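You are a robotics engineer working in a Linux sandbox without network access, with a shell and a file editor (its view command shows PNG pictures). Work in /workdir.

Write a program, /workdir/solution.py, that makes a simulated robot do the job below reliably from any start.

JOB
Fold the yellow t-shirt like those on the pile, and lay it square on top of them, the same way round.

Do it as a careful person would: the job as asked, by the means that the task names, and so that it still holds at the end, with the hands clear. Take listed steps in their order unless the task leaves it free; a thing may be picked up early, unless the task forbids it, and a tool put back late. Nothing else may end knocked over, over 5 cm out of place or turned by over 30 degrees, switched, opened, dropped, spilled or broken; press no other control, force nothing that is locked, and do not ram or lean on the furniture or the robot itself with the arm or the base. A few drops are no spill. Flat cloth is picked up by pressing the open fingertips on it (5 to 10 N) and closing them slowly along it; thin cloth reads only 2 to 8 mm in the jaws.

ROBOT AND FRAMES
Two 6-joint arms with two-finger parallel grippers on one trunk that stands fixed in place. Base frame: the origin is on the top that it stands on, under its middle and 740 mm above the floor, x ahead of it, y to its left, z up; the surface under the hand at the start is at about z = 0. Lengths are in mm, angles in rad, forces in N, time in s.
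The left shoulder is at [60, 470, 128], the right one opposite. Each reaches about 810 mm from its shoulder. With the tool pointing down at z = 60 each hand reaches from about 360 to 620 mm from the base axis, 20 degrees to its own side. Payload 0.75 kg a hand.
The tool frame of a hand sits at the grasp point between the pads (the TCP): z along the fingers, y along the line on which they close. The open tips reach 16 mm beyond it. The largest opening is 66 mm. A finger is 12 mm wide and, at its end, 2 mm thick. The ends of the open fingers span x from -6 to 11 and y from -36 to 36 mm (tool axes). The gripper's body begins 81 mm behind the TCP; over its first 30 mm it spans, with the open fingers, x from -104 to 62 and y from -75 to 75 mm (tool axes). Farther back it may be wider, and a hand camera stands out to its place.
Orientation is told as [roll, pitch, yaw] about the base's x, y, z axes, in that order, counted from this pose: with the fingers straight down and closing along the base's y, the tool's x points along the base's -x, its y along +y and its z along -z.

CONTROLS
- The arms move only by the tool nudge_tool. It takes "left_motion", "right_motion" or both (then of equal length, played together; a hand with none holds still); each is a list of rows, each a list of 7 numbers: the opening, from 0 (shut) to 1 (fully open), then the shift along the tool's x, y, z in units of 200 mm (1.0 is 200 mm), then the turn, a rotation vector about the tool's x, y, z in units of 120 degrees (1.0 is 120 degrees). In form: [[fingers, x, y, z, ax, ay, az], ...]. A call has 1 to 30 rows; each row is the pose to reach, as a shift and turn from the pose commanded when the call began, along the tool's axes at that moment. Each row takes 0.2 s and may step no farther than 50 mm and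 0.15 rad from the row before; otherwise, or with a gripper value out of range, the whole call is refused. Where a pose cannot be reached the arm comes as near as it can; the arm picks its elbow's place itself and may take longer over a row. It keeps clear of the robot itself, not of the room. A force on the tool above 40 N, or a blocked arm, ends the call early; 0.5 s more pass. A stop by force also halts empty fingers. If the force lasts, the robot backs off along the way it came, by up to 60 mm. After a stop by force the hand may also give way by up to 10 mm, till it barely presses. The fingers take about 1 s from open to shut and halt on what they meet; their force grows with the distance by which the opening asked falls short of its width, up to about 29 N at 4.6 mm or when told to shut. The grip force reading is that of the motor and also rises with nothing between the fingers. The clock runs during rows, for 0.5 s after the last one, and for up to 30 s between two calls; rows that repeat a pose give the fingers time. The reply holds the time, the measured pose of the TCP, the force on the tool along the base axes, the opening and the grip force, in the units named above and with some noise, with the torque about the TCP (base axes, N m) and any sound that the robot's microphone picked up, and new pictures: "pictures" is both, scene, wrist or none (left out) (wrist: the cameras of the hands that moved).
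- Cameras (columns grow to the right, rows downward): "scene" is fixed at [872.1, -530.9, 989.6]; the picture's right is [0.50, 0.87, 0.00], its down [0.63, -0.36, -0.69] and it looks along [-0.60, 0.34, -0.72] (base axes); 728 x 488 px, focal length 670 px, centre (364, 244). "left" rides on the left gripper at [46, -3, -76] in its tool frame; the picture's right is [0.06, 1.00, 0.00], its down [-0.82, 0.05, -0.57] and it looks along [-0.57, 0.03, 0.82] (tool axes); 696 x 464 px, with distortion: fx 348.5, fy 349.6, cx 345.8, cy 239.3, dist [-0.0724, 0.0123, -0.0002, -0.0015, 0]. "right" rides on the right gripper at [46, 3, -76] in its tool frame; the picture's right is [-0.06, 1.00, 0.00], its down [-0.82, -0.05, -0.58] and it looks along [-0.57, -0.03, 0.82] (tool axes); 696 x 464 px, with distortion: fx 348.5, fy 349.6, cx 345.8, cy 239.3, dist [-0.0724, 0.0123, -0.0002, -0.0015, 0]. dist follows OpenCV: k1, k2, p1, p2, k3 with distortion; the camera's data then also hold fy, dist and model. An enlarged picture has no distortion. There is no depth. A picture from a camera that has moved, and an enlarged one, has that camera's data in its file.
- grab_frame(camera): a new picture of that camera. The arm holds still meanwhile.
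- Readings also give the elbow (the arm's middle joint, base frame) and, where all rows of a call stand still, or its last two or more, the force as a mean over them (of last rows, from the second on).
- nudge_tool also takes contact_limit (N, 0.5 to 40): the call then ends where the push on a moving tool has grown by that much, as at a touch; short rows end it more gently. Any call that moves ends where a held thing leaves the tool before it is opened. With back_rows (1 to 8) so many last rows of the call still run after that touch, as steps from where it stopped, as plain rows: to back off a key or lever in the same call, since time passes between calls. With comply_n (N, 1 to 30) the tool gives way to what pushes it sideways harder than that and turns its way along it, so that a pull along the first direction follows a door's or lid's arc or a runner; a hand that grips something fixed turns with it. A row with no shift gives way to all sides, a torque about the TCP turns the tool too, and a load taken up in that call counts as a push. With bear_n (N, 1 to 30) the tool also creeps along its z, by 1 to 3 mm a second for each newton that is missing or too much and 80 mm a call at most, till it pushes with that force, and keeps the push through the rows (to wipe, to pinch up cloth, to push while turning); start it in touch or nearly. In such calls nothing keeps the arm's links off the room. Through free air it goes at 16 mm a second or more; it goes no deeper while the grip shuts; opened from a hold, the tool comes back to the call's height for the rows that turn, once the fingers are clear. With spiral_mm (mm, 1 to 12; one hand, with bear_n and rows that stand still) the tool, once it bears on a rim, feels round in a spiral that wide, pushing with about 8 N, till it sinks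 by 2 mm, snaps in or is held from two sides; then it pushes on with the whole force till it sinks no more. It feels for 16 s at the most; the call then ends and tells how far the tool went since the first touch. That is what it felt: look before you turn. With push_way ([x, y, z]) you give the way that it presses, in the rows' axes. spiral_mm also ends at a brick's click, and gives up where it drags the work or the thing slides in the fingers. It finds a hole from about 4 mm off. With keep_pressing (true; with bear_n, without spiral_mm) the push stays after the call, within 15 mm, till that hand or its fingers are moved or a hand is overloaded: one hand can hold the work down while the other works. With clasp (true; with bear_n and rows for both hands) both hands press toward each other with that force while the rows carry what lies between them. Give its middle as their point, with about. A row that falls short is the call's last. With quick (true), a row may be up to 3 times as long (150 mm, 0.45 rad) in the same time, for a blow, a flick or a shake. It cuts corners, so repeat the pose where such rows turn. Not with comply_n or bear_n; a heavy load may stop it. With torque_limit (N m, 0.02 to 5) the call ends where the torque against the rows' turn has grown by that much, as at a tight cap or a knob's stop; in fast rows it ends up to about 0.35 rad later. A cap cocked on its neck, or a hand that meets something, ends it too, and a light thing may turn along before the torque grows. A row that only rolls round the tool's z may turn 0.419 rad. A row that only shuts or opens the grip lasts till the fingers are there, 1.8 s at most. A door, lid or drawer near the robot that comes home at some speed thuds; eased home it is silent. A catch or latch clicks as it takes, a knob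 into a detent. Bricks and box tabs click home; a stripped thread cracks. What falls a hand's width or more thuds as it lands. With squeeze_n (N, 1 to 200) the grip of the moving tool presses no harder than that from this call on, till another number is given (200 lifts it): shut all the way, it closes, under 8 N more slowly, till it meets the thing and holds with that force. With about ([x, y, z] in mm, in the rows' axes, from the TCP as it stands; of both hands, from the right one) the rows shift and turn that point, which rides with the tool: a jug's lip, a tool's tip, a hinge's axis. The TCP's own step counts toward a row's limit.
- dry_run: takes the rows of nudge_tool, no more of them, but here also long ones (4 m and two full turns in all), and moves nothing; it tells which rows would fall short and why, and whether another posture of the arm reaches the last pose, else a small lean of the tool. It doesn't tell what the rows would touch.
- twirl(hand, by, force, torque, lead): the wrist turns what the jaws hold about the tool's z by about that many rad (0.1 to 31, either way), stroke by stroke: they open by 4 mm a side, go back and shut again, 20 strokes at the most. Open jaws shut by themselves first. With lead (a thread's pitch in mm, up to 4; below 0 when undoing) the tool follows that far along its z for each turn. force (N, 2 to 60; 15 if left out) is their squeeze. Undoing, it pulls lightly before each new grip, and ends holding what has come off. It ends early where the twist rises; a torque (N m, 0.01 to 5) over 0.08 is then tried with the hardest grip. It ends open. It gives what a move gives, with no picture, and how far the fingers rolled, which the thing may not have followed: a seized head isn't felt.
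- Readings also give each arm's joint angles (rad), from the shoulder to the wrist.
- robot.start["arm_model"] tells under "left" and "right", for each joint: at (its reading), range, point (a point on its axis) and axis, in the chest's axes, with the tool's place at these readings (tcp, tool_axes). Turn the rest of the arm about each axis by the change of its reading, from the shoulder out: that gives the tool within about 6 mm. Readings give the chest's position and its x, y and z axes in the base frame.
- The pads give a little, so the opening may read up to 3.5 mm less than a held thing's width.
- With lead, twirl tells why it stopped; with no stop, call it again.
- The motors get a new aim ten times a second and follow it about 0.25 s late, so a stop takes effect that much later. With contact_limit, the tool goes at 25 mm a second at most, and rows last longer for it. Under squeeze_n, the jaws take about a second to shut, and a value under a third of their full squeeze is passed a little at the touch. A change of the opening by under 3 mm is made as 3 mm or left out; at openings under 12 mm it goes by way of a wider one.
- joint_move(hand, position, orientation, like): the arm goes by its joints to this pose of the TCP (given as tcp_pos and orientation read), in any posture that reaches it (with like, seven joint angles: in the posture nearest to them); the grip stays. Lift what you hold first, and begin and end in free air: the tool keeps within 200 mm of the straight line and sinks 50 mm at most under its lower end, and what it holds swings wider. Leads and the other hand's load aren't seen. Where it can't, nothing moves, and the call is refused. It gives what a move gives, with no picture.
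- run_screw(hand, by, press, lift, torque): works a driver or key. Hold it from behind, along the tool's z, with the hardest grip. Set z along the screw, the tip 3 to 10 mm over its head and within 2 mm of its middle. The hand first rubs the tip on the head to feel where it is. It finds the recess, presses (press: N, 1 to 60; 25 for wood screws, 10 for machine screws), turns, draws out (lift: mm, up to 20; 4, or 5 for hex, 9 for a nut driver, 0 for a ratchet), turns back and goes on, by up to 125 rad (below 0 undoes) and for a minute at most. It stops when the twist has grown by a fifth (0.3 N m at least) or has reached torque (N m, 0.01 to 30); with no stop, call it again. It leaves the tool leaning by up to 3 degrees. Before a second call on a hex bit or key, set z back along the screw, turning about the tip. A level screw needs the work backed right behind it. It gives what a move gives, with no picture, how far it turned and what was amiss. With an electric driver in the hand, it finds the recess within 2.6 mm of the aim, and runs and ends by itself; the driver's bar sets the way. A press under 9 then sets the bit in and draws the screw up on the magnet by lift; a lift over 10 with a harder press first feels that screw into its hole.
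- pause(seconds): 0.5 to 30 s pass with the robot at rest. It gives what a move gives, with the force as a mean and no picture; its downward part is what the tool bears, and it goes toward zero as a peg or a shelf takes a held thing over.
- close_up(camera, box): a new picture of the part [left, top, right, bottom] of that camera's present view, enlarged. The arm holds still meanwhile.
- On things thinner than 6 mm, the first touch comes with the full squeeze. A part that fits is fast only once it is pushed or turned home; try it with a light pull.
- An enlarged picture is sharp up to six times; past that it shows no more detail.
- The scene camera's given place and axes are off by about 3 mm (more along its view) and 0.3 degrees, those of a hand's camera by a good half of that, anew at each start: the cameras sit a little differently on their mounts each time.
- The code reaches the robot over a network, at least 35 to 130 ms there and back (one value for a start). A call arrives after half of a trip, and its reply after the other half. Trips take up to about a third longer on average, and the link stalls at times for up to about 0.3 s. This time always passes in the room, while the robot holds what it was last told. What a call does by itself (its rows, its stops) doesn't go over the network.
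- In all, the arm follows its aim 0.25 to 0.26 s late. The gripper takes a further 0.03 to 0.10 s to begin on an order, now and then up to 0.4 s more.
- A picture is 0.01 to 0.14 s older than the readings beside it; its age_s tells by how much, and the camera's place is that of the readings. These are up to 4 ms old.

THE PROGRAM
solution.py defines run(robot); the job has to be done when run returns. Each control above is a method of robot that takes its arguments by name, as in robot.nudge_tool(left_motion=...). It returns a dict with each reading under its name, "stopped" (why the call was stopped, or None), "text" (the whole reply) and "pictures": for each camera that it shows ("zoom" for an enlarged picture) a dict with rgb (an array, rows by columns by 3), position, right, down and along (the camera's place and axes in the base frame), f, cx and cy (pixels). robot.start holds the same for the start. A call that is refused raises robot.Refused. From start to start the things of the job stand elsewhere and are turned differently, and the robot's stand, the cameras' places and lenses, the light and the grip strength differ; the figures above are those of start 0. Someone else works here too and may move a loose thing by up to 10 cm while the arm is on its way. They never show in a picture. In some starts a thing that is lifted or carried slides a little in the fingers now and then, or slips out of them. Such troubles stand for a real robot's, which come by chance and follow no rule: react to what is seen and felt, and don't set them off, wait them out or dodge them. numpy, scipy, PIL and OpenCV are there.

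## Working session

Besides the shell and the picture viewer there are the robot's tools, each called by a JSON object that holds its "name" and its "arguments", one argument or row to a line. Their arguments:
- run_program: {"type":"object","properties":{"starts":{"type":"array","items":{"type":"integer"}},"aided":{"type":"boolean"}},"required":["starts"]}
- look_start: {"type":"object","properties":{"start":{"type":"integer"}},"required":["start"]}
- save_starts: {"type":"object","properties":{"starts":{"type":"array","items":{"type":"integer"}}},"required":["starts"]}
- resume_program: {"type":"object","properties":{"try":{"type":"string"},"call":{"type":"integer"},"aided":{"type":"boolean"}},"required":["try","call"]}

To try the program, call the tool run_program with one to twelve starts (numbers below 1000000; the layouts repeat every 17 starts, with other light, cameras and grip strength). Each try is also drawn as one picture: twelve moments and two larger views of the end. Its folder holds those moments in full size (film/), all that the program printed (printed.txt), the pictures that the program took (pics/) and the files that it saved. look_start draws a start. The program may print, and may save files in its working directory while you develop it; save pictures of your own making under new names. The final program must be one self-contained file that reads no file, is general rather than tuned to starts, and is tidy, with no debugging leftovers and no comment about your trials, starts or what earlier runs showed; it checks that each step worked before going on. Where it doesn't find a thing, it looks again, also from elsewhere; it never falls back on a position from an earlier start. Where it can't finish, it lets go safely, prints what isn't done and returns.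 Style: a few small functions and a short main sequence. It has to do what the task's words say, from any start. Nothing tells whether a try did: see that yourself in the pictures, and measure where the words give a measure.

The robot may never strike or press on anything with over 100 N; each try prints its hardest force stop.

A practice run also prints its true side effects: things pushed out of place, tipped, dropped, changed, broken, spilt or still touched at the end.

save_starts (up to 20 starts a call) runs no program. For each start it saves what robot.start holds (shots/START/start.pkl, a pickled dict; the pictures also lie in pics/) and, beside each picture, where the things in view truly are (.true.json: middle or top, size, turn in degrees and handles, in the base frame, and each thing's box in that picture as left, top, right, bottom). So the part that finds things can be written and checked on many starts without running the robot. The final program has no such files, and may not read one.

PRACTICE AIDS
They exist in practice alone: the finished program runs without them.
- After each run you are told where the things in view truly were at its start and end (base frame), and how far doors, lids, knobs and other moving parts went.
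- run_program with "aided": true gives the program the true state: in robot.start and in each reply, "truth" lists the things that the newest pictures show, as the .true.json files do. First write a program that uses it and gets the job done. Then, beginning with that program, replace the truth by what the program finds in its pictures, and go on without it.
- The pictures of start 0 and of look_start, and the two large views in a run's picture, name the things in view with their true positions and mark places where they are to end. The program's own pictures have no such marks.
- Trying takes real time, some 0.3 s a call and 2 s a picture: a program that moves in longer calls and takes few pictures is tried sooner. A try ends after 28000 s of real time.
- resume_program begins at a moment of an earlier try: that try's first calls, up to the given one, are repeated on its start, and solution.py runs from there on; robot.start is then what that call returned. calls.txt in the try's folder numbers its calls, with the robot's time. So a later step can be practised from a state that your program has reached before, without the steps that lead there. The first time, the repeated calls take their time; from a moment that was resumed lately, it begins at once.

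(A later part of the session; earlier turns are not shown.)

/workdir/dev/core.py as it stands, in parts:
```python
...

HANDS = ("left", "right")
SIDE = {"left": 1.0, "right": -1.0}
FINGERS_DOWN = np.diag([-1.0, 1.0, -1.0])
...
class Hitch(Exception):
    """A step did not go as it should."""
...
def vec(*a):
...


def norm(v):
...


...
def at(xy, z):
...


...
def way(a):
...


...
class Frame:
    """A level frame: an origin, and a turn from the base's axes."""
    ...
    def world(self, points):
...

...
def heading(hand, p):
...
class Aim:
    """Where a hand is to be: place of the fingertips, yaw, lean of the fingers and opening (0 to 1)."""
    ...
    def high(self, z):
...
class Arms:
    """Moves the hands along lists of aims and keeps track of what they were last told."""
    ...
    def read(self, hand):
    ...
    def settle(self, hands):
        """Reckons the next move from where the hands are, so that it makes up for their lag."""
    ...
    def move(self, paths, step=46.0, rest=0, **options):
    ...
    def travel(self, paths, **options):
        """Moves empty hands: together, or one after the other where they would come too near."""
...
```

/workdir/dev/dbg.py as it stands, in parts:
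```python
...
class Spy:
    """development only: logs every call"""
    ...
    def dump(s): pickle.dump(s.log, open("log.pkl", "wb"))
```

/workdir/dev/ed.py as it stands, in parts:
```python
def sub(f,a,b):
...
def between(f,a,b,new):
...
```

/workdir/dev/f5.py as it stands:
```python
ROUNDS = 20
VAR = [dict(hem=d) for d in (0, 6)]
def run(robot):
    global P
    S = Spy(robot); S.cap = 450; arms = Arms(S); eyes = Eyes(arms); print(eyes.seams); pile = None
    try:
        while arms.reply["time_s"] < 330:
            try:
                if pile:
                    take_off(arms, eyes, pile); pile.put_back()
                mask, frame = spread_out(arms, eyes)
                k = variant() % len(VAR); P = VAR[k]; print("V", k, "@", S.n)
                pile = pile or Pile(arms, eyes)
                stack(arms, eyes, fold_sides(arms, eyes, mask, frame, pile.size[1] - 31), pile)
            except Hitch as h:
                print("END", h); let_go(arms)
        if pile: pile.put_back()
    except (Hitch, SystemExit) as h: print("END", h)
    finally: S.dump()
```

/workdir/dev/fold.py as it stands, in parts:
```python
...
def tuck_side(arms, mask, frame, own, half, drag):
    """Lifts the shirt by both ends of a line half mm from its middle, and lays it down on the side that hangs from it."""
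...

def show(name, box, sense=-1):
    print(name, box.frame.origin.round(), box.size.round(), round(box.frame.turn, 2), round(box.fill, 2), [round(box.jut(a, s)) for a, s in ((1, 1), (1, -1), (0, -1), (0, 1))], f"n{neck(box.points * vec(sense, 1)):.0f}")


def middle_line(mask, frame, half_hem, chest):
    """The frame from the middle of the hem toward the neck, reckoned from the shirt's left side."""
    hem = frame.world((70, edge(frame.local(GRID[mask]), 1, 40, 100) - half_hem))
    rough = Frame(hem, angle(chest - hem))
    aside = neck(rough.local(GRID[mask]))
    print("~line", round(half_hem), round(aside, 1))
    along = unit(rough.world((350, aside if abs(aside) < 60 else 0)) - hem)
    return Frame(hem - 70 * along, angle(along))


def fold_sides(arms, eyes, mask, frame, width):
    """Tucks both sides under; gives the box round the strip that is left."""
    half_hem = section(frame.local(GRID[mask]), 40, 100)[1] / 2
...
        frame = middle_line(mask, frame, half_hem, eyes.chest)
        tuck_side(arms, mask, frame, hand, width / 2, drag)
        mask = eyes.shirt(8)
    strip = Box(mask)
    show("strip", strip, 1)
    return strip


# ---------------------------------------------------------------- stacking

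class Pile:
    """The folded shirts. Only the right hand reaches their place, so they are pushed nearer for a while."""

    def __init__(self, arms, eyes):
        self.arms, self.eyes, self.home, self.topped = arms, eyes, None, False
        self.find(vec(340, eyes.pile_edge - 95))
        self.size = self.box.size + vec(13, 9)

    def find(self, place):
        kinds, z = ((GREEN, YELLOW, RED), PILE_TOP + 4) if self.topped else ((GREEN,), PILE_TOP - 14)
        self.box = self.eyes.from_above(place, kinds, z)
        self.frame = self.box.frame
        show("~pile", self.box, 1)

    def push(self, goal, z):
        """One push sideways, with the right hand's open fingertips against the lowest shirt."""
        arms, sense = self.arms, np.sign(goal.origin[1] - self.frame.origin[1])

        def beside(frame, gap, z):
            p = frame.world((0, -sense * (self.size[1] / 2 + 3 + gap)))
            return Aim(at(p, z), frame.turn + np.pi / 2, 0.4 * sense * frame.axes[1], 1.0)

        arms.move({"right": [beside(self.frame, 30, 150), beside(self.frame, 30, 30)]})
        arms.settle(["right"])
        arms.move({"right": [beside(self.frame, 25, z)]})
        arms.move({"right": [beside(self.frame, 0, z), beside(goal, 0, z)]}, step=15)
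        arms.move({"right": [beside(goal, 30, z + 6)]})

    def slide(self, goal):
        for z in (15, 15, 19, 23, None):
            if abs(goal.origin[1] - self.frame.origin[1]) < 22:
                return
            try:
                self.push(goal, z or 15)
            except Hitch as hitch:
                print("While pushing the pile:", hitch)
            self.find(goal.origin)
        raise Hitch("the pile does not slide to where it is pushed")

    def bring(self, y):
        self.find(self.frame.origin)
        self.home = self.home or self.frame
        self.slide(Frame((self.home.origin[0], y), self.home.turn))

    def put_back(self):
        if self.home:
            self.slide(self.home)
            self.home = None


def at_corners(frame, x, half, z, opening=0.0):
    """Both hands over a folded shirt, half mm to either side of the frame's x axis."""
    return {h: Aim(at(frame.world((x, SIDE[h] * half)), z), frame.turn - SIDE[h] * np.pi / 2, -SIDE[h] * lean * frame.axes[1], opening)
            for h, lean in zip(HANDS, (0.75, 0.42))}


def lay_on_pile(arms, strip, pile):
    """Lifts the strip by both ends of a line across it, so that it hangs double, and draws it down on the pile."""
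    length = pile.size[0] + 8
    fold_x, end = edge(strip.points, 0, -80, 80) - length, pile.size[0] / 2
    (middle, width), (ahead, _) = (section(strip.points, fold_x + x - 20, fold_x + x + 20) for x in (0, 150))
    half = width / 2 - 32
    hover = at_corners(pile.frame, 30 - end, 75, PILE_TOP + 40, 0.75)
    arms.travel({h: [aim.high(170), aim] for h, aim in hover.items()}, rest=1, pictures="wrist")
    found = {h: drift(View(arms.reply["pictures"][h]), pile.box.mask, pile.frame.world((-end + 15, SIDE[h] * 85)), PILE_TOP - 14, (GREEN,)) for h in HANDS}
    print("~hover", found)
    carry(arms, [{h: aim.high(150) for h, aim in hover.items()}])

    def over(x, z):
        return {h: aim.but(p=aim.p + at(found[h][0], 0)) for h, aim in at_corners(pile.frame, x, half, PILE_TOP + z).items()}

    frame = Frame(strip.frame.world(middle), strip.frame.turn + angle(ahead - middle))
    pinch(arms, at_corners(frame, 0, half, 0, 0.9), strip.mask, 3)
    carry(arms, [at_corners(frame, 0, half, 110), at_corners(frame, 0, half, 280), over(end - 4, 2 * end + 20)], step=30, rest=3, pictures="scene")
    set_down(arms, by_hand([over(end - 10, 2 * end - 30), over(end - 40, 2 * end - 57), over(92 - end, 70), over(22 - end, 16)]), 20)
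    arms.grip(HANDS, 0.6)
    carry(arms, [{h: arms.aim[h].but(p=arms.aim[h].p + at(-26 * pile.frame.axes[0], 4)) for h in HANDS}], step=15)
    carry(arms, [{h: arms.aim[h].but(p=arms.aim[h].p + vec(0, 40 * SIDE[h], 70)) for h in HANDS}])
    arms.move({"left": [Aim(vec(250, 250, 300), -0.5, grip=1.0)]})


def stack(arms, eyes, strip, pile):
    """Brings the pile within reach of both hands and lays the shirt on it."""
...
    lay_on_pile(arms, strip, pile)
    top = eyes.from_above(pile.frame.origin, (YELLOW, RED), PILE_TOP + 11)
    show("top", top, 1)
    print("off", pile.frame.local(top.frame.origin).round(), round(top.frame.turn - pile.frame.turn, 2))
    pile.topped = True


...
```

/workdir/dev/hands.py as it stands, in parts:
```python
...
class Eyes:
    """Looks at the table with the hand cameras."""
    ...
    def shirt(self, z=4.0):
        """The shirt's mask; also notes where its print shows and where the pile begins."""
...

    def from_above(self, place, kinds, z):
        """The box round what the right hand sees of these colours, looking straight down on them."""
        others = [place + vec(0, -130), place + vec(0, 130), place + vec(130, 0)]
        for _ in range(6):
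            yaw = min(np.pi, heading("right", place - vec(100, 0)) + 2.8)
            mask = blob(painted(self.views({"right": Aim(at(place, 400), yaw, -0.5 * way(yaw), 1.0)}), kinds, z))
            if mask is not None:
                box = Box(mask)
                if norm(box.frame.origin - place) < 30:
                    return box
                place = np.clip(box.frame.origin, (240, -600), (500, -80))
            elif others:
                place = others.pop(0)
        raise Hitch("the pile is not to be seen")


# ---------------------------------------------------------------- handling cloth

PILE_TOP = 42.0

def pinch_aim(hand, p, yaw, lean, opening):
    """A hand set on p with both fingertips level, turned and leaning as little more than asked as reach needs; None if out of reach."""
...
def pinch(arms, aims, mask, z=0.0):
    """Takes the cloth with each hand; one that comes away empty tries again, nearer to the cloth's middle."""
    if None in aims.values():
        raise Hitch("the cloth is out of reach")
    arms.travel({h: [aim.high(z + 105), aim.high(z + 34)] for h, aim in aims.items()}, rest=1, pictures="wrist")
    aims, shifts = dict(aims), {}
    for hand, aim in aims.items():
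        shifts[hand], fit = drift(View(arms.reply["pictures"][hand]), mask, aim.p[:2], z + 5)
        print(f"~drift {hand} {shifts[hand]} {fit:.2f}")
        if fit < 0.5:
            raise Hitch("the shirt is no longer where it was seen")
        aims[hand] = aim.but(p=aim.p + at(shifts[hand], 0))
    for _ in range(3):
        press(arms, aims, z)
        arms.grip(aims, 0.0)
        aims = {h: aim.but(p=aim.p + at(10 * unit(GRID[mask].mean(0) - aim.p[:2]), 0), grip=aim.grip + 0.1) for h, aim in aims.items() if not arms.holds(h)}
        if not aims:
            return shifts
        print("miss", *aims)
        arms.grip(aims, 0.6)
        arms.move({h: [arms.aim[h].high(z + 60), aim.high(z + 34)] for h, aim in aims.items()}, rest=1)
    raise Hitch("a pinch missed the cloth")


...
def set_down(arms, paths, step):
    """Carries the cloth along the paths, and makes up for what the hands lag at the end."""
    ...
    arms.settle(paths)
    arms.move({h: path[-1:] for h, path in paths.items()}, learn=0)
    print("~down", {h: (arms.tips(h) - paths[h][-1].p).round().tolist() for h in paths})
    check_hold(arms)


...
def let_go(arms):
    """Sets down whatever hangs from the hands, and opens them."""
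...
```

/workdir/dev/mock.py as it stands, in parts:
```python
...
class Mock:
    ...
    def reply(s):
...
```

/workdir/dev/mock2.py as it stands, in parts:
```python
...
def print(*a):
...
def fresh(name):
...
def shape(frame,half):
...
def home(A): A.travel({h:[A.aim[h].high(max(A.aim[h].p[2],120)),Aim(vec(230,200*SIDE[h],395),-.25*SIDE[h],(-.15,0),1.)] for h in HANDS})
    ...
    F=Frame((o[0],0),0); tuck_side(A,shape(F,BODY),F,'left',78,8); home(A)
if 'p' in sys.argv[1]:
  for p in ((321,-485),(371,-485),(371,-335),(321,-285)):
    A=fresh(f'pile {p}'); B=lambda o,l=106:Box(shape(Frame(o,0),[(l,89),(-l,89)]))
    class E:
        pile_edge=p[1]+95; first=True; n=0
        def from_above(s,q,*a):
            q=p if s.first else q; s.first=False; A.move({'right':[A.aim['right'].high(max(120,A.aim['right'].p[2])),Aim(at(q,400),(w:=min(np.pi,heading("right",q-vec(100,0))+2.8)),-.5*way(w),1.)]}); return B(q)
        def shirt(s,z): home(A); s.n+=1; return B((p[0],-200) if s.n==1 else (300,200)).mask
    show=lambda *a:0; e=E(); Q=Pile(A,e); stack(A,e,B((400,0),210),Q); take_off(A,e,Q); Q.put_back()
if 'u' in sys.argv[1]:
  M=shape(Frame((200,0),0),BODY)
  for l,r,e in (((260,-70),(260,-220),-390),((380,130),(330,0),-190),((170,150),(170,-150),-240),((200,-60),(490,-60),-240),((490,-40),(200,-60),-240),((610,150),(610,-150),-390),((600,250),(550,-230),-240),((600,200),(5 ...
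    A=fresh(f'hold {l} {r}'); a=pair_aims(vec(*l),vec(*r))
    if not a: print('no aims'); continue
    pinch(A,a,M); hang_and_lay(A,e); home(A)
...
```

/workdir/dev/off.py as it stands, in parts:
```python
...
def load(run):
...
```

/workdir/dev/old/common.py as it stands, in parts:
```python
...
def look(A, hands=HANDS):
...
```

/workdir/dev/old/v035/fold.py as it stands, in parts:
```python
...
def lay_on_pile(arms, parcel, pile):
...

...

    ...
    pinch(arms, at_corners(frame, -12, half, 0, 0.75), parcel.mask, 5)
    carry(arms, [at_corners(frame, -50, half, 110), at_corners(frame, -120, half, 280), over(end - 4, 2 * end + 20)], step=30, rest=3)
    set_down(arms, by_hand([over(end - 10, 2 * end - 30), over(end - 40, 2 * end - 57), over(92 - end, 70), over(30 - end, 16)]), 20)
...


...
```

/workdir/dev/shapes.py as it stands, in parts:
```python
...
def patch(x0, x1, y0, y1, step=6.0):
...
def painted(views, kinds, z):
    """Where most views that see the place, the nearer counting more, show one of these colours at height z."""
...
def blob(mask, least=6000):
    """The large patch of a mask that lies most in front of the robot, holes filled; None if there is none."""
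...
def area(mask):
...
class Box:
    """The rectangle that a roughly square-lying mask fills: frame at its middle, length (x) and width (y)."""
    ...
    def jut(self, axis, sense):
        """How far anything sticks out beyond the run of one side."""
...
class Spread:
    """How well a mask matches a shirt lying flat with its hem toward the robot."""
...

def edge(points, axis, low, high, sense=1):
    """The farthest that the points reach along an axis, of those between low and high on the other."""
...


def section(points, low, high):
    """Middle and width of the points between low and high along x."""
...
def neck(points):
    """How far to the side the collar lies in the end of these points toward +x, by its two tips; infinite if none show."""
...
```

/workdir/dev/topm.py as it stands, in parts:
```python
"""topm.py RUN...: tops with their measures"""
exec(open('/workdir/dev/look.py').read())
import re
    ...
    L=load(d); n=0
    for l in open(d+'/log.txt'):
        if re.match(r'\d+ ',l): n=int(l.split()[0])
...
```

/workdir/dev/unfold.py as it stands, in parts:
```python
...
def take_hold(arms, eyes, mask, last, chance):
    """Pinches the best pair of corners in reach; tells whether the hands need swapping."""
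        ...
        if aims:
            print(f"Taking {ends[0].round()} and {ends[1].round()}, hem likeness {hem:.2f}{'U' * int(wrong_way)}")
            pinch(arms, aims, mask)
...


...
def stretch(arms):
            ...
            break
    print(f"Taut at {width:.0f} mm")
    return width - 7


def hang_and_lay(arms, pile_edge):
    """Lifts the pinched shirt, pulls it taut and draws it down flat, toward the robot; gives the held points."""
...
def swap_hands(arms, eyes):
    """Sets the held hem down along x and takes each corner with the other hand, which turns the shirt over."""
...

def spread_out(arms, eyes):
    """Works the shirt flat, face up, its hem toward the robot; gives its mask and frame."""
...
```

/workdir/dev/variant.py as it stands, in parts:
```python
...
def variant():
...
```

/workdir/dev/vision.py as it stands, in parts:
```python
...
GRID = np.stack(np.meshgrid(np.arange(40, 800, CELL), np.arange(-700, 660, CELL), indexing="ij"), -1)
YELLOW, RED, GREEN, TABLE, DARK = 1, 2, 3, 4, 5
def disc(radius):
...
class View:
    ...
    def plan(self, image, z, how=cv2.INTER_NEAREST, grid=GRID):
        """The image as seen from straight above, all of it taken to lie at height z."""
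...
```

```bash
cd /workdir/dev; cat > /tmp/e.py <<'E'
from ed import *
between('hands.py','    def from_above(','\n\n# ---------------------------------------------------------------- handling','''    def from_above(self, place):
        """The right hand's view straight down on that place."""
        yaw = min(np.pi, heading("right", place - vec(100, 0)) + 2.8)
        return self.views({"right": Aim(at(place, 400), yaw, -0.5 * way(yaw), 1.0)})[0]
''')
sub('hands.py','''        print(f"~drift {hand} {shifts[hand]} {fit:.2f}")''','''        print(f"~drift {hand} {shifts[hand]} {fit:.2f}")  # dev''')
sub('hands.py','''        print("miss", *aims)''','''        print("miss", *aims)  # dev''')
sub('hands.py','''.round().tolist() for h in paths})''','''.round().tolist() for h in paths})  # dev''')
sub('unfold.py',"""{'U' * int(wrong_way)}")""","""{'U' * int(wrong_way)}")  # dev""")
sub('unfold.py','''{width:.0f} mm")''','''{width:.0f} mm")  # dev''')
between('unfold.py','def spread_out(',None,'''def spread_out(arms, eyes, afresh):
    """Works the shirt flat, face up, its hem toward the robot; gives its mask and frame. With afresh it is laid anew in any case."""
    last, misses, near_misses, dice = None, 0, 0, np.random.default_rng(int(arms.reply["time_s"] * 10))
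    for done in range(ROUNDS):
        try:
            mask = eyes.shirt()
            spread = Spread(mask)
            flaw = max(spread.flaw, abs(spread.frame.local(eyes.chest)[1]) / 20) if eyes.print_shows else np.inf
            print(f"bare {spread.bare:.3f} collar {spread.bare_collar:.0f} stray {spread.stray:.2f} short {spread.short:.0f} print {eyes.print_shows} neck {spread.neck:.0f} flaw {flaw:.1f}")  # dev
            if flaw < 1 + 0.1 * near_misses and abs(spread.neck) < 35 and (done or not afresh):
                return mask, spread.frame
            if flaw < 3:
                near_misses += 1
                last = None if near_misses % 2 else last
            if take_hold(arms, eyes, mask, last, lambda: dice.normal(0, 1 + 25 * misses + 6 * max(done - 6, 0))):
                swap_hands(arms, eyes)
            last, misses = hang_and_lay(arms, eyes.pile_edge), 0
        except Hitch as hitch:
            print("Trying again:", hitch)
            misses += 1
            let_go(arms)
    raise Hitch("the shirt would not lie flat")
''')
sub('shapes.py','''def edge(points,''','''def creases(view, box, z):
    """How much darker than the cloth beside them the deepest creases below the collar look, from 0 to 1."""
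    local = patch(-140, 140, -140, 140, step=2.0).reshape(140, 140, 2)
    plain = view.plan(view.kind, z, grid=box.frame.world(local)) == YELLOW
    inside = (cv2.erode(plain.astype(np.uint8), disc(5)) > 0) & (local[..., 0] < box.size[0] / 2 - 60)
    if not inside.any():
        return 1.0
    shade = cv2.GaussianBlur(view.plan(view.rgb[..., 1].astype(np.float32), z, cv2.INTER_LINEAR, box.frame.world(local)), (0, 0), 1.2)
    shade = np.where(plain, shade, np.median(shade[inside]))
    return np.percentile((cv2.morphologyEx(shade, cv2.MORPH_BLACKHAT, disc(7)) / (shade + 1))[inside], 98)


def edge(points,''')
between('fold.py','def show(','def middle_line','''def show(name, box):  # dev
    print(name, box.frame.origin.round(), box.size.round(), round(box.frame.turn, 2), round(box.fill, 2), [round(box.jut(a, s)) for a, s in ((1, 1), (1, -1), (0, -1), (0, 1))], f"n{neck(box.points):.0f}")  # dev
  # dev
  # dev
''')
sub('fold.py','round(aside, 1))','round(aside, 1))  # dev')
between('fold.py','def fold_sides(','# ---------------------------------------------------------------- stacking','''def fold_sides(arms, eyes, mask, frame, width):
    """Tucks both sides under, leaving that width; gives the box round the strip. The folds bulge, so they are set further in."""
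    half_hem = section(frame.local(GRID[mask]), 40, 100)[1] / 2
    for hand, drag in (("right", np.clip(frame.origin[1] + 5, 5, 70)), ("left", 6)):
        frame = middle_line(mask, frame, half_hem, eyes.chest)
        tuck_side(arms, mask, frame, hand, width / 2 - 15, drag)
        mask = eyes.shirt(8)
    strip = Box(mask)
    show("strip", strip)  # dev
    if strip.size[0] < 350 or not -40 < strip.size[1] - width < 25 or strip.fill < 0.85 or abs(neck(strip.points)) > 28:
        raise Hitch("the sides did not fold under evenly")
    return strip


''')
between('fold.py','class Pile:','def at_corners','''class Pile:
    """The folded shirts. Only the right hand reaches their place, so they are pushed nearer for a while."""

    def __init__(self, arms, eyes):
        self.arms, self.eyes = arms, eyes
        self.frame = self.home = None
        self.topped = False

    def find(self, place=None):
        """Looks for the pile, and round about if it isn't there."""
        if place is None:
            place = self.frame.origin if self.frame else vec(340, self.eyes.pile_edge - 95)
        others = [place + vec(0, -170), place + vec(0, 170), place + vec(130, 0)]
        for _ in range(6):
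            view = self.eyes.from_above(np.clip(place, (280, -560), (460, -100)))
            mask = blob(green(view) | (yellow(view) & self.topped))
            if mask is not None:
                box = Box(mask)
                if norm(box.frame.origin - place) < 30:
                    self.mask, self.frame = mask, Frame(box.frame.world((4, 0)), box.frame.turn)
                    self.size = self.size if self.topped else box.size + ROUNDED_OFF
                    show("~pile", box)  # dev
                    return
                place = box.frame.origin
            elif others:
                place = others.pop(0)
        raise Hitch("the pile is not to be seen")

    def push(self, goal, z):
        """One push sideways, with the right hand's open fingertips against the lowest shirt."""
        arms, sense = self.arms, np.sign(goal.origin[1] - self.frame.origin[1])

        def beside(frame, gap, z):
            p = frame.world((-4, -sense * (self.size[1] / 2 + 2 + gap)))
            return Aim(at(p, z), frame.turn + np.pi / 2, 0.4 * sense * frame.axes[1], 1.0)

        arms.move({"right": [beside(self.frame, 30, 150), beside(self.frame, 30, 30)]})
        arms.settle(["right"])
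        arms.move({"right": [beside(self.frame, 25, z)]})
        arms.move({"right": [beside(self.frame, 0, z), beside(goal, 0, z)]}, step=15)
        arms.move({"right": [beside(goal, 30, z + 6)]})

    def slide(self, goal):
        """Pushes till the pile lies there; a push that rubs on the table is made again, a little higher."""
        heights = [15, 17, 20, 23, 17]
        while abs(goal.origin[1] - self.frame.origin[1]) > 22:
            if not heights:
                raise Hitch("the pile does not slide to where it is pushed")
            try:
                self.push(goal, heights.pop(0))
            except Hitch as hitch:
                print("While pushing the pile:", hitch)
            self.find(goal.origin)

    def bring(self, y):
        self.find()
        self.home = self.home or self.frame
        self.slide(Frame((self.home.origin[0], y), self.home.turn))

    def put_back(self):
        if self.home:
            self.slide(self.home)

    def inspect(self, slack):
        """Makes sure that the yellow shirt lies neatly on top. slack (mm) is how near to the limits it may come."""
        view = self.eyes.from_above(self.frame.origin)
        mask = blob(yellow(view))
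        if mask is None:
            raise Hitch("the shirt is not on the pile")
        top, both = Box(mask), blob(mask | green(view))
        sides, outer = (np.percentile(self.frame.local(GRID[m]), (0.3, 99.7), axis=0) for m in (mask, both))
        show("top", top)  # dev
        print("off", (sides - np.outer((-0.5, 0.5), self.size)).T.round().ravel(), (outer - sides).T.round().ravel(), f"c{creases(view, top, PILE_TOP + 18):.2f}")  # dev
        faults = {"is not of the pile's size": np.abs(top.size - self.size).max() > 25 - slack,
                  "is off the pile's edges": max(np.abs(np.abs(sides) - self.size / 2).max(), np.abs(outer - sides).max() + 5) > 25 - slack / 2,
                  "is not square": top.fill < 0.92,
                  "has something sticking out": max(top.jut(1, 1), top.jut(1, -1), top.jut(0, -1), top.jut(0, 1) - 7) > 15 - slack / 2,
                  "does not show its collar in the middle": abs(neck(top.points)) > 22 - slack or area(painted([view], (RED,), PILE_TOP + 20) & mask) < 1200,
                  "is not smooth": creases(view, top, PILE_TOP + 18) > 0.13}
        if any(faults.values()):
            raise Hitch("the folded shirt " + " and ".join(fault for fault, found in faults.items() if found))

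    def take_off(self):
        """Lifts the yellow shirt off the pile, if it lies there, and draws it down on the table."""
        arms = self.arms
        for _ in range(4 * self.topped):
            mask = yellow(self.eyes.from_above(self.frame.origin))
            on_pile = GRID[mask & np.all(np.abs(self.frame.local(GRID)) < self.size / 2 - 15, axis=-1)]
            if len(on_pile) < 100:
                self.topped = False
                return self.find()
            aim = pinch_aim("right", min(on_pile, key=lambda p: norm(p - self.frame.world((65, 55)))), 0.0, 0, 0.6)
            arms.move({"left": [Aim(vec(230, 380, 380), -0.25, grip=1.0)]})
            pinch(arms, {"right": aim}, mask, PILE_TOP + 5)
            arms.move({"right": [Aim(p, 0.6) for p in (at(self.frame.origin, 490), vec(220, 40, 470), vec(420, 40, 30))]}, step=30)
            release(arms, {"right": vec(20, 0)})
        if self.topped:
            raise Hitch("the shirt does not come off the pile")


''')
sub('fold.py','''class Pile:''','''ROUNDED_OFF = vec(16, 11)  # what a folded shirt's rounded corners and its neck take off its box


def green(view):
    return painted([view], (GREEN,), PILE_TOP - 14)


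def yellow(view):
    return painted([view], (YELLOW, RED), PILE_TOP + 11)


class Pile:''')
sub('fold.py','pile.box.mask','pile.mask')
sub('fold.py','print("~hover", found)','print("~hover", found)  # dev')
sub('fold.py','over(22 - end, 16)','over(19 - end, 16)')
sub('fold.py','''step=30, rest=3, pictures="scene")''','''step=30, rest=3)''')
sub('fold.py','''    pinch(arms, at_corners(frame, 0, half, 0, 0.9), strip.mask, 3)
''','''    pinch(arms, at_corners(frame, 0, half, 0, 0.9), strip.mask, 3)
    pile.topped = True
''')
between('fold.py','def stack(',None,'''def stack(arms, strip, pile, slack):
    """Brings the pile within reach of both hands, lays the shirt on it and pushes it back to its place."""
    pile.bring(min(-200, strip.frame.origin[1] - strip.size[1] / 2 - pile.size[1] / 2 - 28))
    lay_on_pile(arms, strip, pile)
    pile.inspect(slack)
    pile.put_back()
    pile.inspect(slack - 2)
''')
open('main.py','w').write('''

# ---------------------------------------------------------------- the job

def run(robot):
    arms = Arms(robot)
    eyes = Eyes(arms)
    pile = Pile(arms, eyes)
    for attempt in range(ATTEMPTS):
        try:
            pile.take_off()
            pile.put_back()
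            mask, frame = spread_out(arms, eyes, afresh=attempt > 0)
            pile.find()
            strip = fold_sides(arms, eyes, mask, frame, pile.size[1])
            stack(arms, strip, pile, slack=max(5 - attempt, 2))
            print("The yellow shirt lies folded on the pile.")
            return
        except Exception as trouble:
            print("That attempt failed:", trouble)
            let_go(arms)
        if arms.reply["time_s"] > PATIENCE:
            break
    print("Not done: the yellow shirt does not lie neatly folded on the pile.")
    try:
        pile.put_back()
    except Hitch as hitch:
        print("Not done: the pile is not back in its place, as", hitch)
''')
sub('core.py','''HANDS = ("left", "right")
''','''ATTEMPTS, ROUNDS = 10, 20  # of the whole job, and of spreading the shirt out in each
PATIENCE = 2000  # s, after which no new attempt is begun
HANDS = ("left", "right")
''')
open('f5.py','w').write('''VAR = [dict(hem=d) for d in (0, 6)]
def run(robot):
    global P
    S = Spy(robot); S.cap = 520; arms = Arms(S); eyes = Eyes(arms); print(eyes.seams); pile = Pile(arms, eyes); n = 0
    try:
        while arms.reply["time_s"] < 380:
            try:
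                pile.take_off(); pile.put_back()
                mask, frame = spread_out(arms, eyes, n > 0); n += 1
                k = variant() % len(VAR); P = VAR[k]; print("V", k, "@", S.n)
                pile.find()
                stack(arms, fold_sides(arms, eyes, mask, frame, pile.size[1]), pile, 5); print("GOOD")
            except Hitch as h:
                print("END", h); let_go(arms)
        pile.put_back()
    except (Hitch, SystemExit) as h: print("END", h)
    finally: S.dump()
''')
between('mock2.py',"if 'p' in","if 'u' in",'''if 'p' in sys.argv[1]:
  for p in ((321,-485),(371,-485),(371,-335),(321,-285)):
    A=fresh(f'pile {p}'); B=lambda o,l=106:Box(shape(Frame(o,0),[(l,89),(-l,89)]))
    class E(Eyes):
        def __init__(s): s.arms=A; s.pile_edge=p[1]+95; s.at=vec(*p); s.on=False
        def views(s,aims): A.travel({h: [A.aim[h].high(max(A.aim[h].p[2], 120)), aim] for h, aim in aims.items()}); return [s]
    e=E(); green=lambda v:B(e.at).mask; yellow=lambda v:B(e.at).mask&e.on; show=lambda *a:0
    class Q(Pile):
        def push(s,goal,z): Pile.push(s,goal,z); e.at=goal.origin
    q=Q(A,e); q.find(); q.bring(-215); lay_on_pile(A,B((400,0),210),q); q.put_back(); e.on=True
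    _rel=release
    def release(*a): _rel(*a); e.on=False
    q.take_off(); release=_rel
''')
E
PYTHONPATH=. python3 /tmp/e.py; time python3 mock2.py fpu 2>&1 | cut -c1-200 | tail -40; cat > /tmp/w.py <<'E'
exec(open('/workdir/dev/look.py').read())
for f in ('hands','unfold','fold'): exec(open(f'/workdir/dev/{f}.py').read())
import re
for d in sorted(glob.glob('/workdir/runs/04[02]_start*')):
    L=load(d); n=0
    for l in open(d+'/log.txt'):
        if re.match(r'\d+ ',l): n=int(l.split()[0])
        if l.startswith('## ~pile'): pn=n
        if l.startswith('## top'):
            class E:
                pile_edge=-120
                def from_above(s,p): return views(d,s.n,L)[0]
            e=E(); e.n=pn; p=Pile(None,e); import builtins; print=lambda *a:builtins.print(*a[1:],end=' ') if a[0]=='off' else 0; p.find(); e.n=n; builtins.print(d[-3:],end=' ')
            try: p.inspect(5); builtins.print('good')
            except Hitch as h: builtins.print(str(h)[17:])
E
python3 /tmp/w.py
```

```text
-- fold (185, 15)
-- fold (170, 65)
-- fold (205, 30)
-- fold (160, 5)
-- fold (215, 70)
call 3 right low 2 [606. -10.  -0.] [0.82, 1.14, 0.63, -0.63, 0.78, 0.94]
call 4 right low 0 [606. -10.  -0.] [0.82, 1.14, 0.63, -0.63, 0.78, 0.94]
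-- pile (321, -485)
-- pile (371, -485)
-- pile (371, -335)
-- pile (321, -285)
-- hold (260, -70) (260, -220)
-- hold (380, 130) (330, 0)
-- hold (170, 150) (170, -150)
-- hold (200, -60) (490, -60)
-- hold (490, -40) (200, -60)
-- hold (610, 150) (610, -150)
-- hold (600, 250) (550, -230)
-- hold (600, 200) (500, 60)
-- swap
call 10 near 2 [469. -62. 158.] [ 203. -108.  162.]
400 [-13.  -5.  -5.   6.] [0. 0. 0. 0.] c0.06 has something sticking out
401 [ -7. -19.  -2.  -2.] [0. 0. 0. 0.] c0.09 good
402 [-11.  -3. -12.  24.] [0. 0. 0. 0.] c0.04 is not of the pile's size and is off the pile's edges
403 [-15.  -6. -10.  20.] [0. 0. 0. 0.] c0.15 is not of the pile's size and has something sticking out and does not show its collar in the middle and is not smooth
404 [-12. -10.  -7.  27.] [0. 0. 0. 0.] c0.06 is not of the pile's size and is off the pile's edges and has something sticking out
406 [-10.  -5.  -4.  20.] [0. 0. 0. 0.] c0.04 has something sticking out
408 [ -8.  -6. -16.  12.] [0. 0. 0. 0.] c0.09 is not of the pile's size and has something sticking out
410 [ -6.   5. -14.  22.] [0. 0. 0. 0.] c0.06 is not of the pile's size and has something sticking out
411 [-13. -11. -18.  10.] [0. 0. 0. 0.] c0.08 has something sticking out
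502 [-10.  -3.  -7.  21.] [0. 0. 0. 0.] c0.09 is not of the pile's size
504 [-12.  -6. -10.  26.] [0. 0. 0. 0.] c0.09 is not of the pile's size and is off the pile's edges and has something sticking out and does not show its collar in the middle
505 [-21. -16.  -8.  20.] [ 0.  4.  0. -0.] c0.05 is not of the pile's size and does not show its collar in the middle
508 [-15.   2.  -8.  18.] [0. 0. 0. 0.] c0.09 is not of the pile's size
509 [-14.  -4. -13.  -4.] [0. 0. 0. 0.] c0.07 good
real	0m42.017s
user	0m41.680s
sys	0m0.154s
```

```bash
cd /workdir/dev; sed -i 's/over(19 - end, 16)/over(21 - end, 16)/' fold.py; rm -rf lock; mkdir lock; ./b.sh core.py vision.py shapes.py hands.py unfold.py fold.py dbg.py variant.py f5.py
```

```text
built
```

{"name": "run_program", "arguments": {
  "starts": [600,601,602,603,604,605,606,607,608,609,610,611],
  "aided": true
}}

```text
start 600: the program ran to its end; ended at 523 s after 177 calls; force stops 1, the hardest at 40 N; side effects: none; picture: runs/043_start600/film.png
truly, at the start (base frame, mm): yellow t-shirt middle [363.0, -119.0, 22.0], its own corners (two of the hem, then the upper outer ends) [[333.0, -166.0, 3.0], [363.0, -112.0, 2.0], [424.0, -153.0, 1.0], [264.0, -46.0, 2.0]], the middle of its top edge [383.0, -64.0, 2.0], 22% lying open; folded green t-shirt middle [321.0, -485.0, 31.0], turned -89.0 degrees; folded white t-shirt middle [320.0, -493.0, 10.0], turned -91.0 degrees
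truly, at the end (base frame, mm): yellow t-shirt middle [407.0, 32.0, 7.0], its own corners (two of the hem, then the upper outer ends) [[191.0, 133.0, 21.0], [192.0, -83.0, 8.0], [509.0, 61.0, 1.0], [487.0, 192.0, 3.0]], the middle of its top edge [602.0, 20.0, 2.0], 70% lying open; wicker basket middle [590.0, 380.0, 35.0], turned -6.0 degrees

start 601: the program ran to its end; ended at 524 s after 182 calls; force stops 1, the hardest at 40 N; side effects: none; picture: runs/043_start601/film.png
truly, at the start (base frame, mm): yellow t-shirt middle [347.0, 53.0, 22.0], its own corners (two of the hem, then the upper outer ends) [[308.0, 13.0, 3.0], [349.0, 60.0, 2.0], [400.0, 7.0, 1.0], [266.0, 145.0, 2.0]], the middle of its top edge [378.0, 102.0, 2.0], 22% lying open; folded green t-shirt middle [321.0, -335.0, 31.0], turned -89.0 degrees; folded white t-shirt middle [320.0, -343.0, 10.0], turned -91.0 degrees
truly, at the end (base frame, mm): yellow t-shirt middle [389.0, 23.0, 9.0], its own corners (two of the hem, then the upper outer ends) [[175.0, -81.0, 17.0], [226.0, 91.0, 7.0], [512.0, 184.0, 5.0], [490.0, -92.0, 3.0]], the middle of its top edge [580.0, -12.0, 6.0], 69% lying open; folded green t-shirt middle [319.0, -329.0, 31.0], turned -96.0 degrees; folded white t-shirt middle [319.0, -340.0, 10.0], turned -98.0 degrees

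start 602: the program ran to its end; ended at 434 s after 153 calls; force stops 8, the hardest at 47 N; side effects: none; picture: runs/043_start602/film.png
truly, at the start (base frame, mm): yellow t-shirt middle [311.0, -46.0, 22.0], its own corners (two of the hem, then the upper outer ends) [[278.0, -91.0, 3.0], [311.0, -39.0, 2.0], [369.0, -84.0, 1.0], [216.0, 33.0, 2.0]], the middle of its top edge [333.0, 7.0, 2.0], 21% lying open; folded green t-shirt middle [321.0, -335.0, 31.0], turned -89.0 degrees; folded white t-shirt middle [320.0, -343.0, 10.0], turned -91.0 degrees
truly, at the end (base frame, mm): yellow t-shirt middle [395.0, -5.0, 4.0], its own corners (two of the hem, then the upper outer ends) [[173.0, 164.0, 10.0], [198.0, -139.0, 2.0], [478.0, -163.0, 1.0], [504.0, 163.0, 1.0]], the middle of its top edge [590.0, -24.0, 2.0], 91% lying open; folded green t-shirt middle [321.0, -335.0, 31.0], turned -89.0 degrees; folded white t-shirt middle [320.0, -343.0, 10.0], turned -91.0 degrees

start 603: the program ran to its end; ended at 512 s after 179 calls; force stops 0; side effects: none; picture: runs/043_start603/film.png
truly, at the start (base frame, mm): yellow t-shirt middle [348.0, -79.0, 22.0], its own corners (two of the hem, then the upper outer ends) [[302.0, -110.0, 3.0], [351.0, -73.0, 2.0], [390.0, -135.0, 1.0], [287.0, 28.0, 2.0]], the middle of its top edge [388.0, -37.0, 2.0], 22% lying open; folded green t-shirt middle [371.0, -485.0, 31.0], turned -89.0 degrees; folded white t-shirt middle [370.0, -493.0, 10.0], turned -91.0 degrees
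truly, at the end (base frame, mm): yellow t-shirt middle [369.0, -387.0, 21.0], its own corners (two of the hem, then the upper outer ends) [[294.0, -444.0, 2.0], [518.0, -368.0, 2.0], [459.0, -429.0, 7.0], [300.0, -438.0, 1.0]], the middle of its top edge [371.0, -427.0, 1.0], 21% lying open; folded green t-shirt middle [367.0, -530.0, 31.0], turned -88.0 degrees; folded white t-shirt middle [368.0, -531.0, 10.0], turned -89.0 degrees

start 604: the program ran to its end; ended at 523 s after 188 calls; force stops 4, the hardest at 57 N; side effects: child tee is still touched; picture: runs/043_start604/film.png
truly, at the start (base frame, mm): yellow t-shirt middle [260.0, 65.0, 22.0], its own corners (two of the hem, then the upper outer ends) [[217.0, 30.0, 3.0], [263.0, 72.0, 2.0], [308.0, 14.0, 1.0], [189.0, 166.0, 2.0]], the middle of its top edge [296.0, 111.0, 2.0], 22% lying open; folded green t-shirt middle [321.0, -335.0, 31.0], turned -89.0 degrees; folded white t-shirt middle [320.0, -343.0, 10.0], turned -91.0 degrees
truly, at the end (base frame, mm): yellow t-shirt middle [402.0, 10.0, 13.0], its own corners (two of the hem, then the upper outer ends) [[196.0, 95.0, 2.0], [191.0, -26.0, 5.0], [507.0, 74.0, 1.0], [520.0, -15.0, 4.0]], the middle of its top edge [591.0, 23.0, 2.0], 46% lying open; wicker basket middle [590.0, 530.0, 35.0], turned -6.0 degrees

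start 605: the program ran to its end; ended at 524 s after 182 calls; force stops 0; side effects: none; picture: runs/043_start605/film.png
truly, at the start (base frame, mm): yellow t-shirt middle [296.0, -108.0, 22.0], its own corners (two of the hem, then the upper outer ends) [[258.0, -149.0, 3.0], [297.0, -101.0, 2.0], [349.0, -152.0, 1.0], [211.0, -19.0, 2.0]], the middle of its top edge [324.0, -58.0, 2.0], 22% lying open; folded green t-shirt middle [321.0, -435.0, 31.0], turned -89.0 degrees; folded white t-shirt middle [320.0, -443.0, 10.0], turned -91.0 degrees
truly, at the end (base frame, mm): yellow t-shirt middle [304.0, -21.0, 7.0], its own corners (two of the hem, then the upper outer ends) [[399.0, 21.0, 7.0], [192.0, 213.0, 6.0], [500.0, 96.0, 11.0], [185.0, -241.0, 9.0]], the middle of its top edge [415.0, -152.0, 2.0], 65% lying open; folded green t-shirt middle [323.0, -432.0, 31.0], turned -91.0 degrees; folded white t-shirt middle [323.0, -439.0, 10.0], turned -94.0 degrees

start 606: the program ran to its end; ended at 521 s after 185 calls; force stops 0; side effects: tee pile was pushed out of place; child tee is still touched; picture: runs/043_start606/film.png
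truly, at the start (base frame, mm): yellow t-shirt middle [339.0, -167.0, 22.0], its own corners (two of the hem, then the upper outer ends) [[305.0, -211.0, 3.0], [340.0, -160.0, 2.0], [397.0, -207.0, 1.0], [247.0, -85.0, 2.0]], the middle of its top edge [364.0, -115.0, 2.0], 21% lying open; folded green t-shirt middle [371.0, -485.0, 31.0], turned -89.0 degrees; folded white t-shirt middle [370.0, -493.0, 10.0], turned -91.0 degrees
truly, at the end (base frame, mm): yellow t-shirt middle [400.0, 9.0, 8.0], its own corners (two of the hem, then the upper outer ends) [[194.0, 23.0, 3.0], [204.0, -59.0, 2.0], [500.0, 63.0, 2.0], [506.0, -26.0, 5.0]], the middle of its top edge [578.0, 13.0, 2.0], 43% lying open; folded green t-shirt middle [387.0, -207.0, 31.0], turned -90.0 degrees; folded white t-shirt middle [386.0, -214.0, 10.0], turned -91.0 degrees

start 607: the program ran to its end; ended at 520 s after 182 calls; force stops 0; side effects: child tee is still touched; picture: runs/043_start607/film.png
truly, at the start (base frame, mm): yellow t-shirt middle [381.0, -156.0, 22.0], its own corners (two of the hem, then the upper outer ends) [[336.0, -189.0, 3.0], [384.0, -149.0, 2.0], [425.0, -210.0, 1.0], [314.0, -52.0, 2.0]], the middle of its top edge [419.0, -112.0, 2.0], 22% lying open; folded green t-shirt middle [371.0, -485.0, 31.0], turned -89.0 degrees; folded white t-shirt middle [370.0, -493.0, 10.0], turned -91.0 degrees
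truly, at the end (base frame, mm): yellow t-shirt middle [411.0, 67.0, 281.0], its own corners (two of the hem, then the upper outer ends) [[430.0, 114.0, 447.0], [408.0, -110.0, 453.0], [338.0, -37.0, 138.0], [443.0, 186.0, 165.0]], the middle of its top edge [386.0, 117.0, 118.0], 17% lying open

start 608: the program ran to its end; ended at 523 s after 182 calls; force stops 0; side effects: tee pile was pushed out of place; picture: runs/043_start608/film.png
truly, at the start (base frame, mm): yellow t-shirt middle [367.0, -168.0, 22.0], its own corners (two of the hem, then the upper outer ends) [[326.0, -206.0, 3.0], [369.0, -161.0, 2.0], [417.0, -217.0, 1.0], [289.0, -73.0, 2.0]], the middle of its top edge [399.0, -121.0, 2.0], 21% lying open; folded green t-shirt middle [321.0, -485.0, 31.0], turned -89.0 degrees; folded white t-shirt middle [320.0, -493.0, 10.0], turned -91.0 degrees; wicker basket middle [590.0, 380.0, 35.0], turned -6.0 degrees
truly, at the end (base frame, mm): yellow t-shirt middle [389.0, 14.0, 10.0], its own corners (two of the hem, then the upper outer ends) [[203.0, 39.0, 1.0], [185.0, -95.0, 6.0], [482.0, 90.0, 1.0], [513.0, 15.0, 5.0]], the middle of its top edge [564.0, 56.0, 2.0], 45% lying open; folded green t-shirt middle [325.0, -206.0, 31.0], turned -89.0 degrees; folded white t-shirt middle [331.0, -210.0, 10.0], turned -89.0 degrees; wicker basket middle [590.0, 380.0, 35.0], turned -6.0 degrees

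start 609: the program ran to its end; ended at 524 s after 204 calls; force stops 0; side effects: none; picture: runs/043_start609/film.png
truly, at the start (base frame, mm): yellow t-shirt middle [329.0, -153.0, 22.0], its own corners (two of the hem, then the upper outer ends) [[278.0, -175.0, 3.0], [334.0, -148.0, 2.0], [360.0, -216.0, 1.0], [289.0, -37.0, 2.0]], the middle of its top edge [376.0, -120.0, 2.0], 22% lying open; folded green t-shirt middle [321.0, -485.0, 31.0], turned -89.0 degrees; folded white t-shirt middle [320.0, -493.0, 10.0], turned -91.0 degrees; wicker basket middle [590.0, 380.0, 35.0], turned -6.0 degrees
truly, at the end (base frame, mm): yellow t-shirt middle [312.0, 23.0, 9.0], its own corners (two of the hem, then the upper outer ends) [[407.0, -167.0, 2.0], [295.0, -202.0, 5.0], [372.0, 100.0, 44.0], [417.0, 124.0, 1.0]], the middle of its top edge [251.0, 218.0, 12.0], 65% lying open; folded white t-shirt middle [339.0, -484.0, 10.0], turned -89.0 degrees; folded green t-shirt middle [336.0, -489.0, 31.0], turned -88.0 degrees

start 610: the program ran to its end; ended at 523 s after 178 calls; force stops 0; side effects: none; picture: runs/043_start610/film.png
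truly, at the start (base frame, mm): yellow t-shirt middle [313.0, 64.0, 22.0], its own corners (two of the hem, then the upper outer ends) [[261.0, 43.0, 3.0], [318.0, 69.0, 2.0], [342.0, 0.0, 1.0], [276.0, 181.0, 2.0]], the middle of its top edge [361.0, 96.0, 2.0], 22% lying open; folded green t-shirt middle [321.0, -335.0, 31.0], turned -89.0 degrees; folded white t-shirt middle [320.0, -343.0, 10.0], turned -91.0 degrees
truly, at the end (base frame, mm): yellow t-shirt middle [299.0, -28.0, 9.0], its own corners (two of the hem, then the upper outer ends) [[370.0, 170.0, 2.0], [293.0, 202.0, 2.0], [340.0, -106.0, 30.0], [374.0, -127.0, 15.0]], the middle of its top edge [202.0, -217.0, 6.0], 68% lying open; wicker basket middle [590.0, 530.0, 35.0], turned -6.0 degrees; folded green t-shirt middle [334.0, -333.0, 31.0], turned -86.0 degrees; folded white t-shirt middle [336.0, -336.0, 10.0], turned -88.0 degrees

start 611: the program ran to its end; ended at 522 s after 186 calls; force stops 0; side effects: child tee is still touched; picture: runs/043_start611/film.png
truly, at the start (base frame, mm): yellow t-shirt middle [386.0, -5.0, 22.0], its own corners (two of the hem, then the upper outer ends) [[334.0, -25.0, 3.0], [391.0, 0.0, 2.0], [415.0, -69.0, 1.0], [350.0, 112.0, 2.0]], the middle of its top edge [434.0, 27.0, 2.0], 22% lying open; folded green t-shirt middle [321.0, -335.0, 31.0], turned -89.0 degrees; folded white t-shirt middle [320.0, -343.0, 10.0], turned -91.0 degrees
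truly, at the end (base frame, mm): yellow t-shirt middle [429.0, 17.0, 253.0], its own corners (two of the hem, then the upper outer ends) [[435.0, 106.0, 446.0], [420.0, -94.0, 472.0], [435.0, -120.0, 136.0], [397.0, 139.0, 112.0]], the middle of its top edge [433.0, -5.0, 57.0], 19% lying open
```

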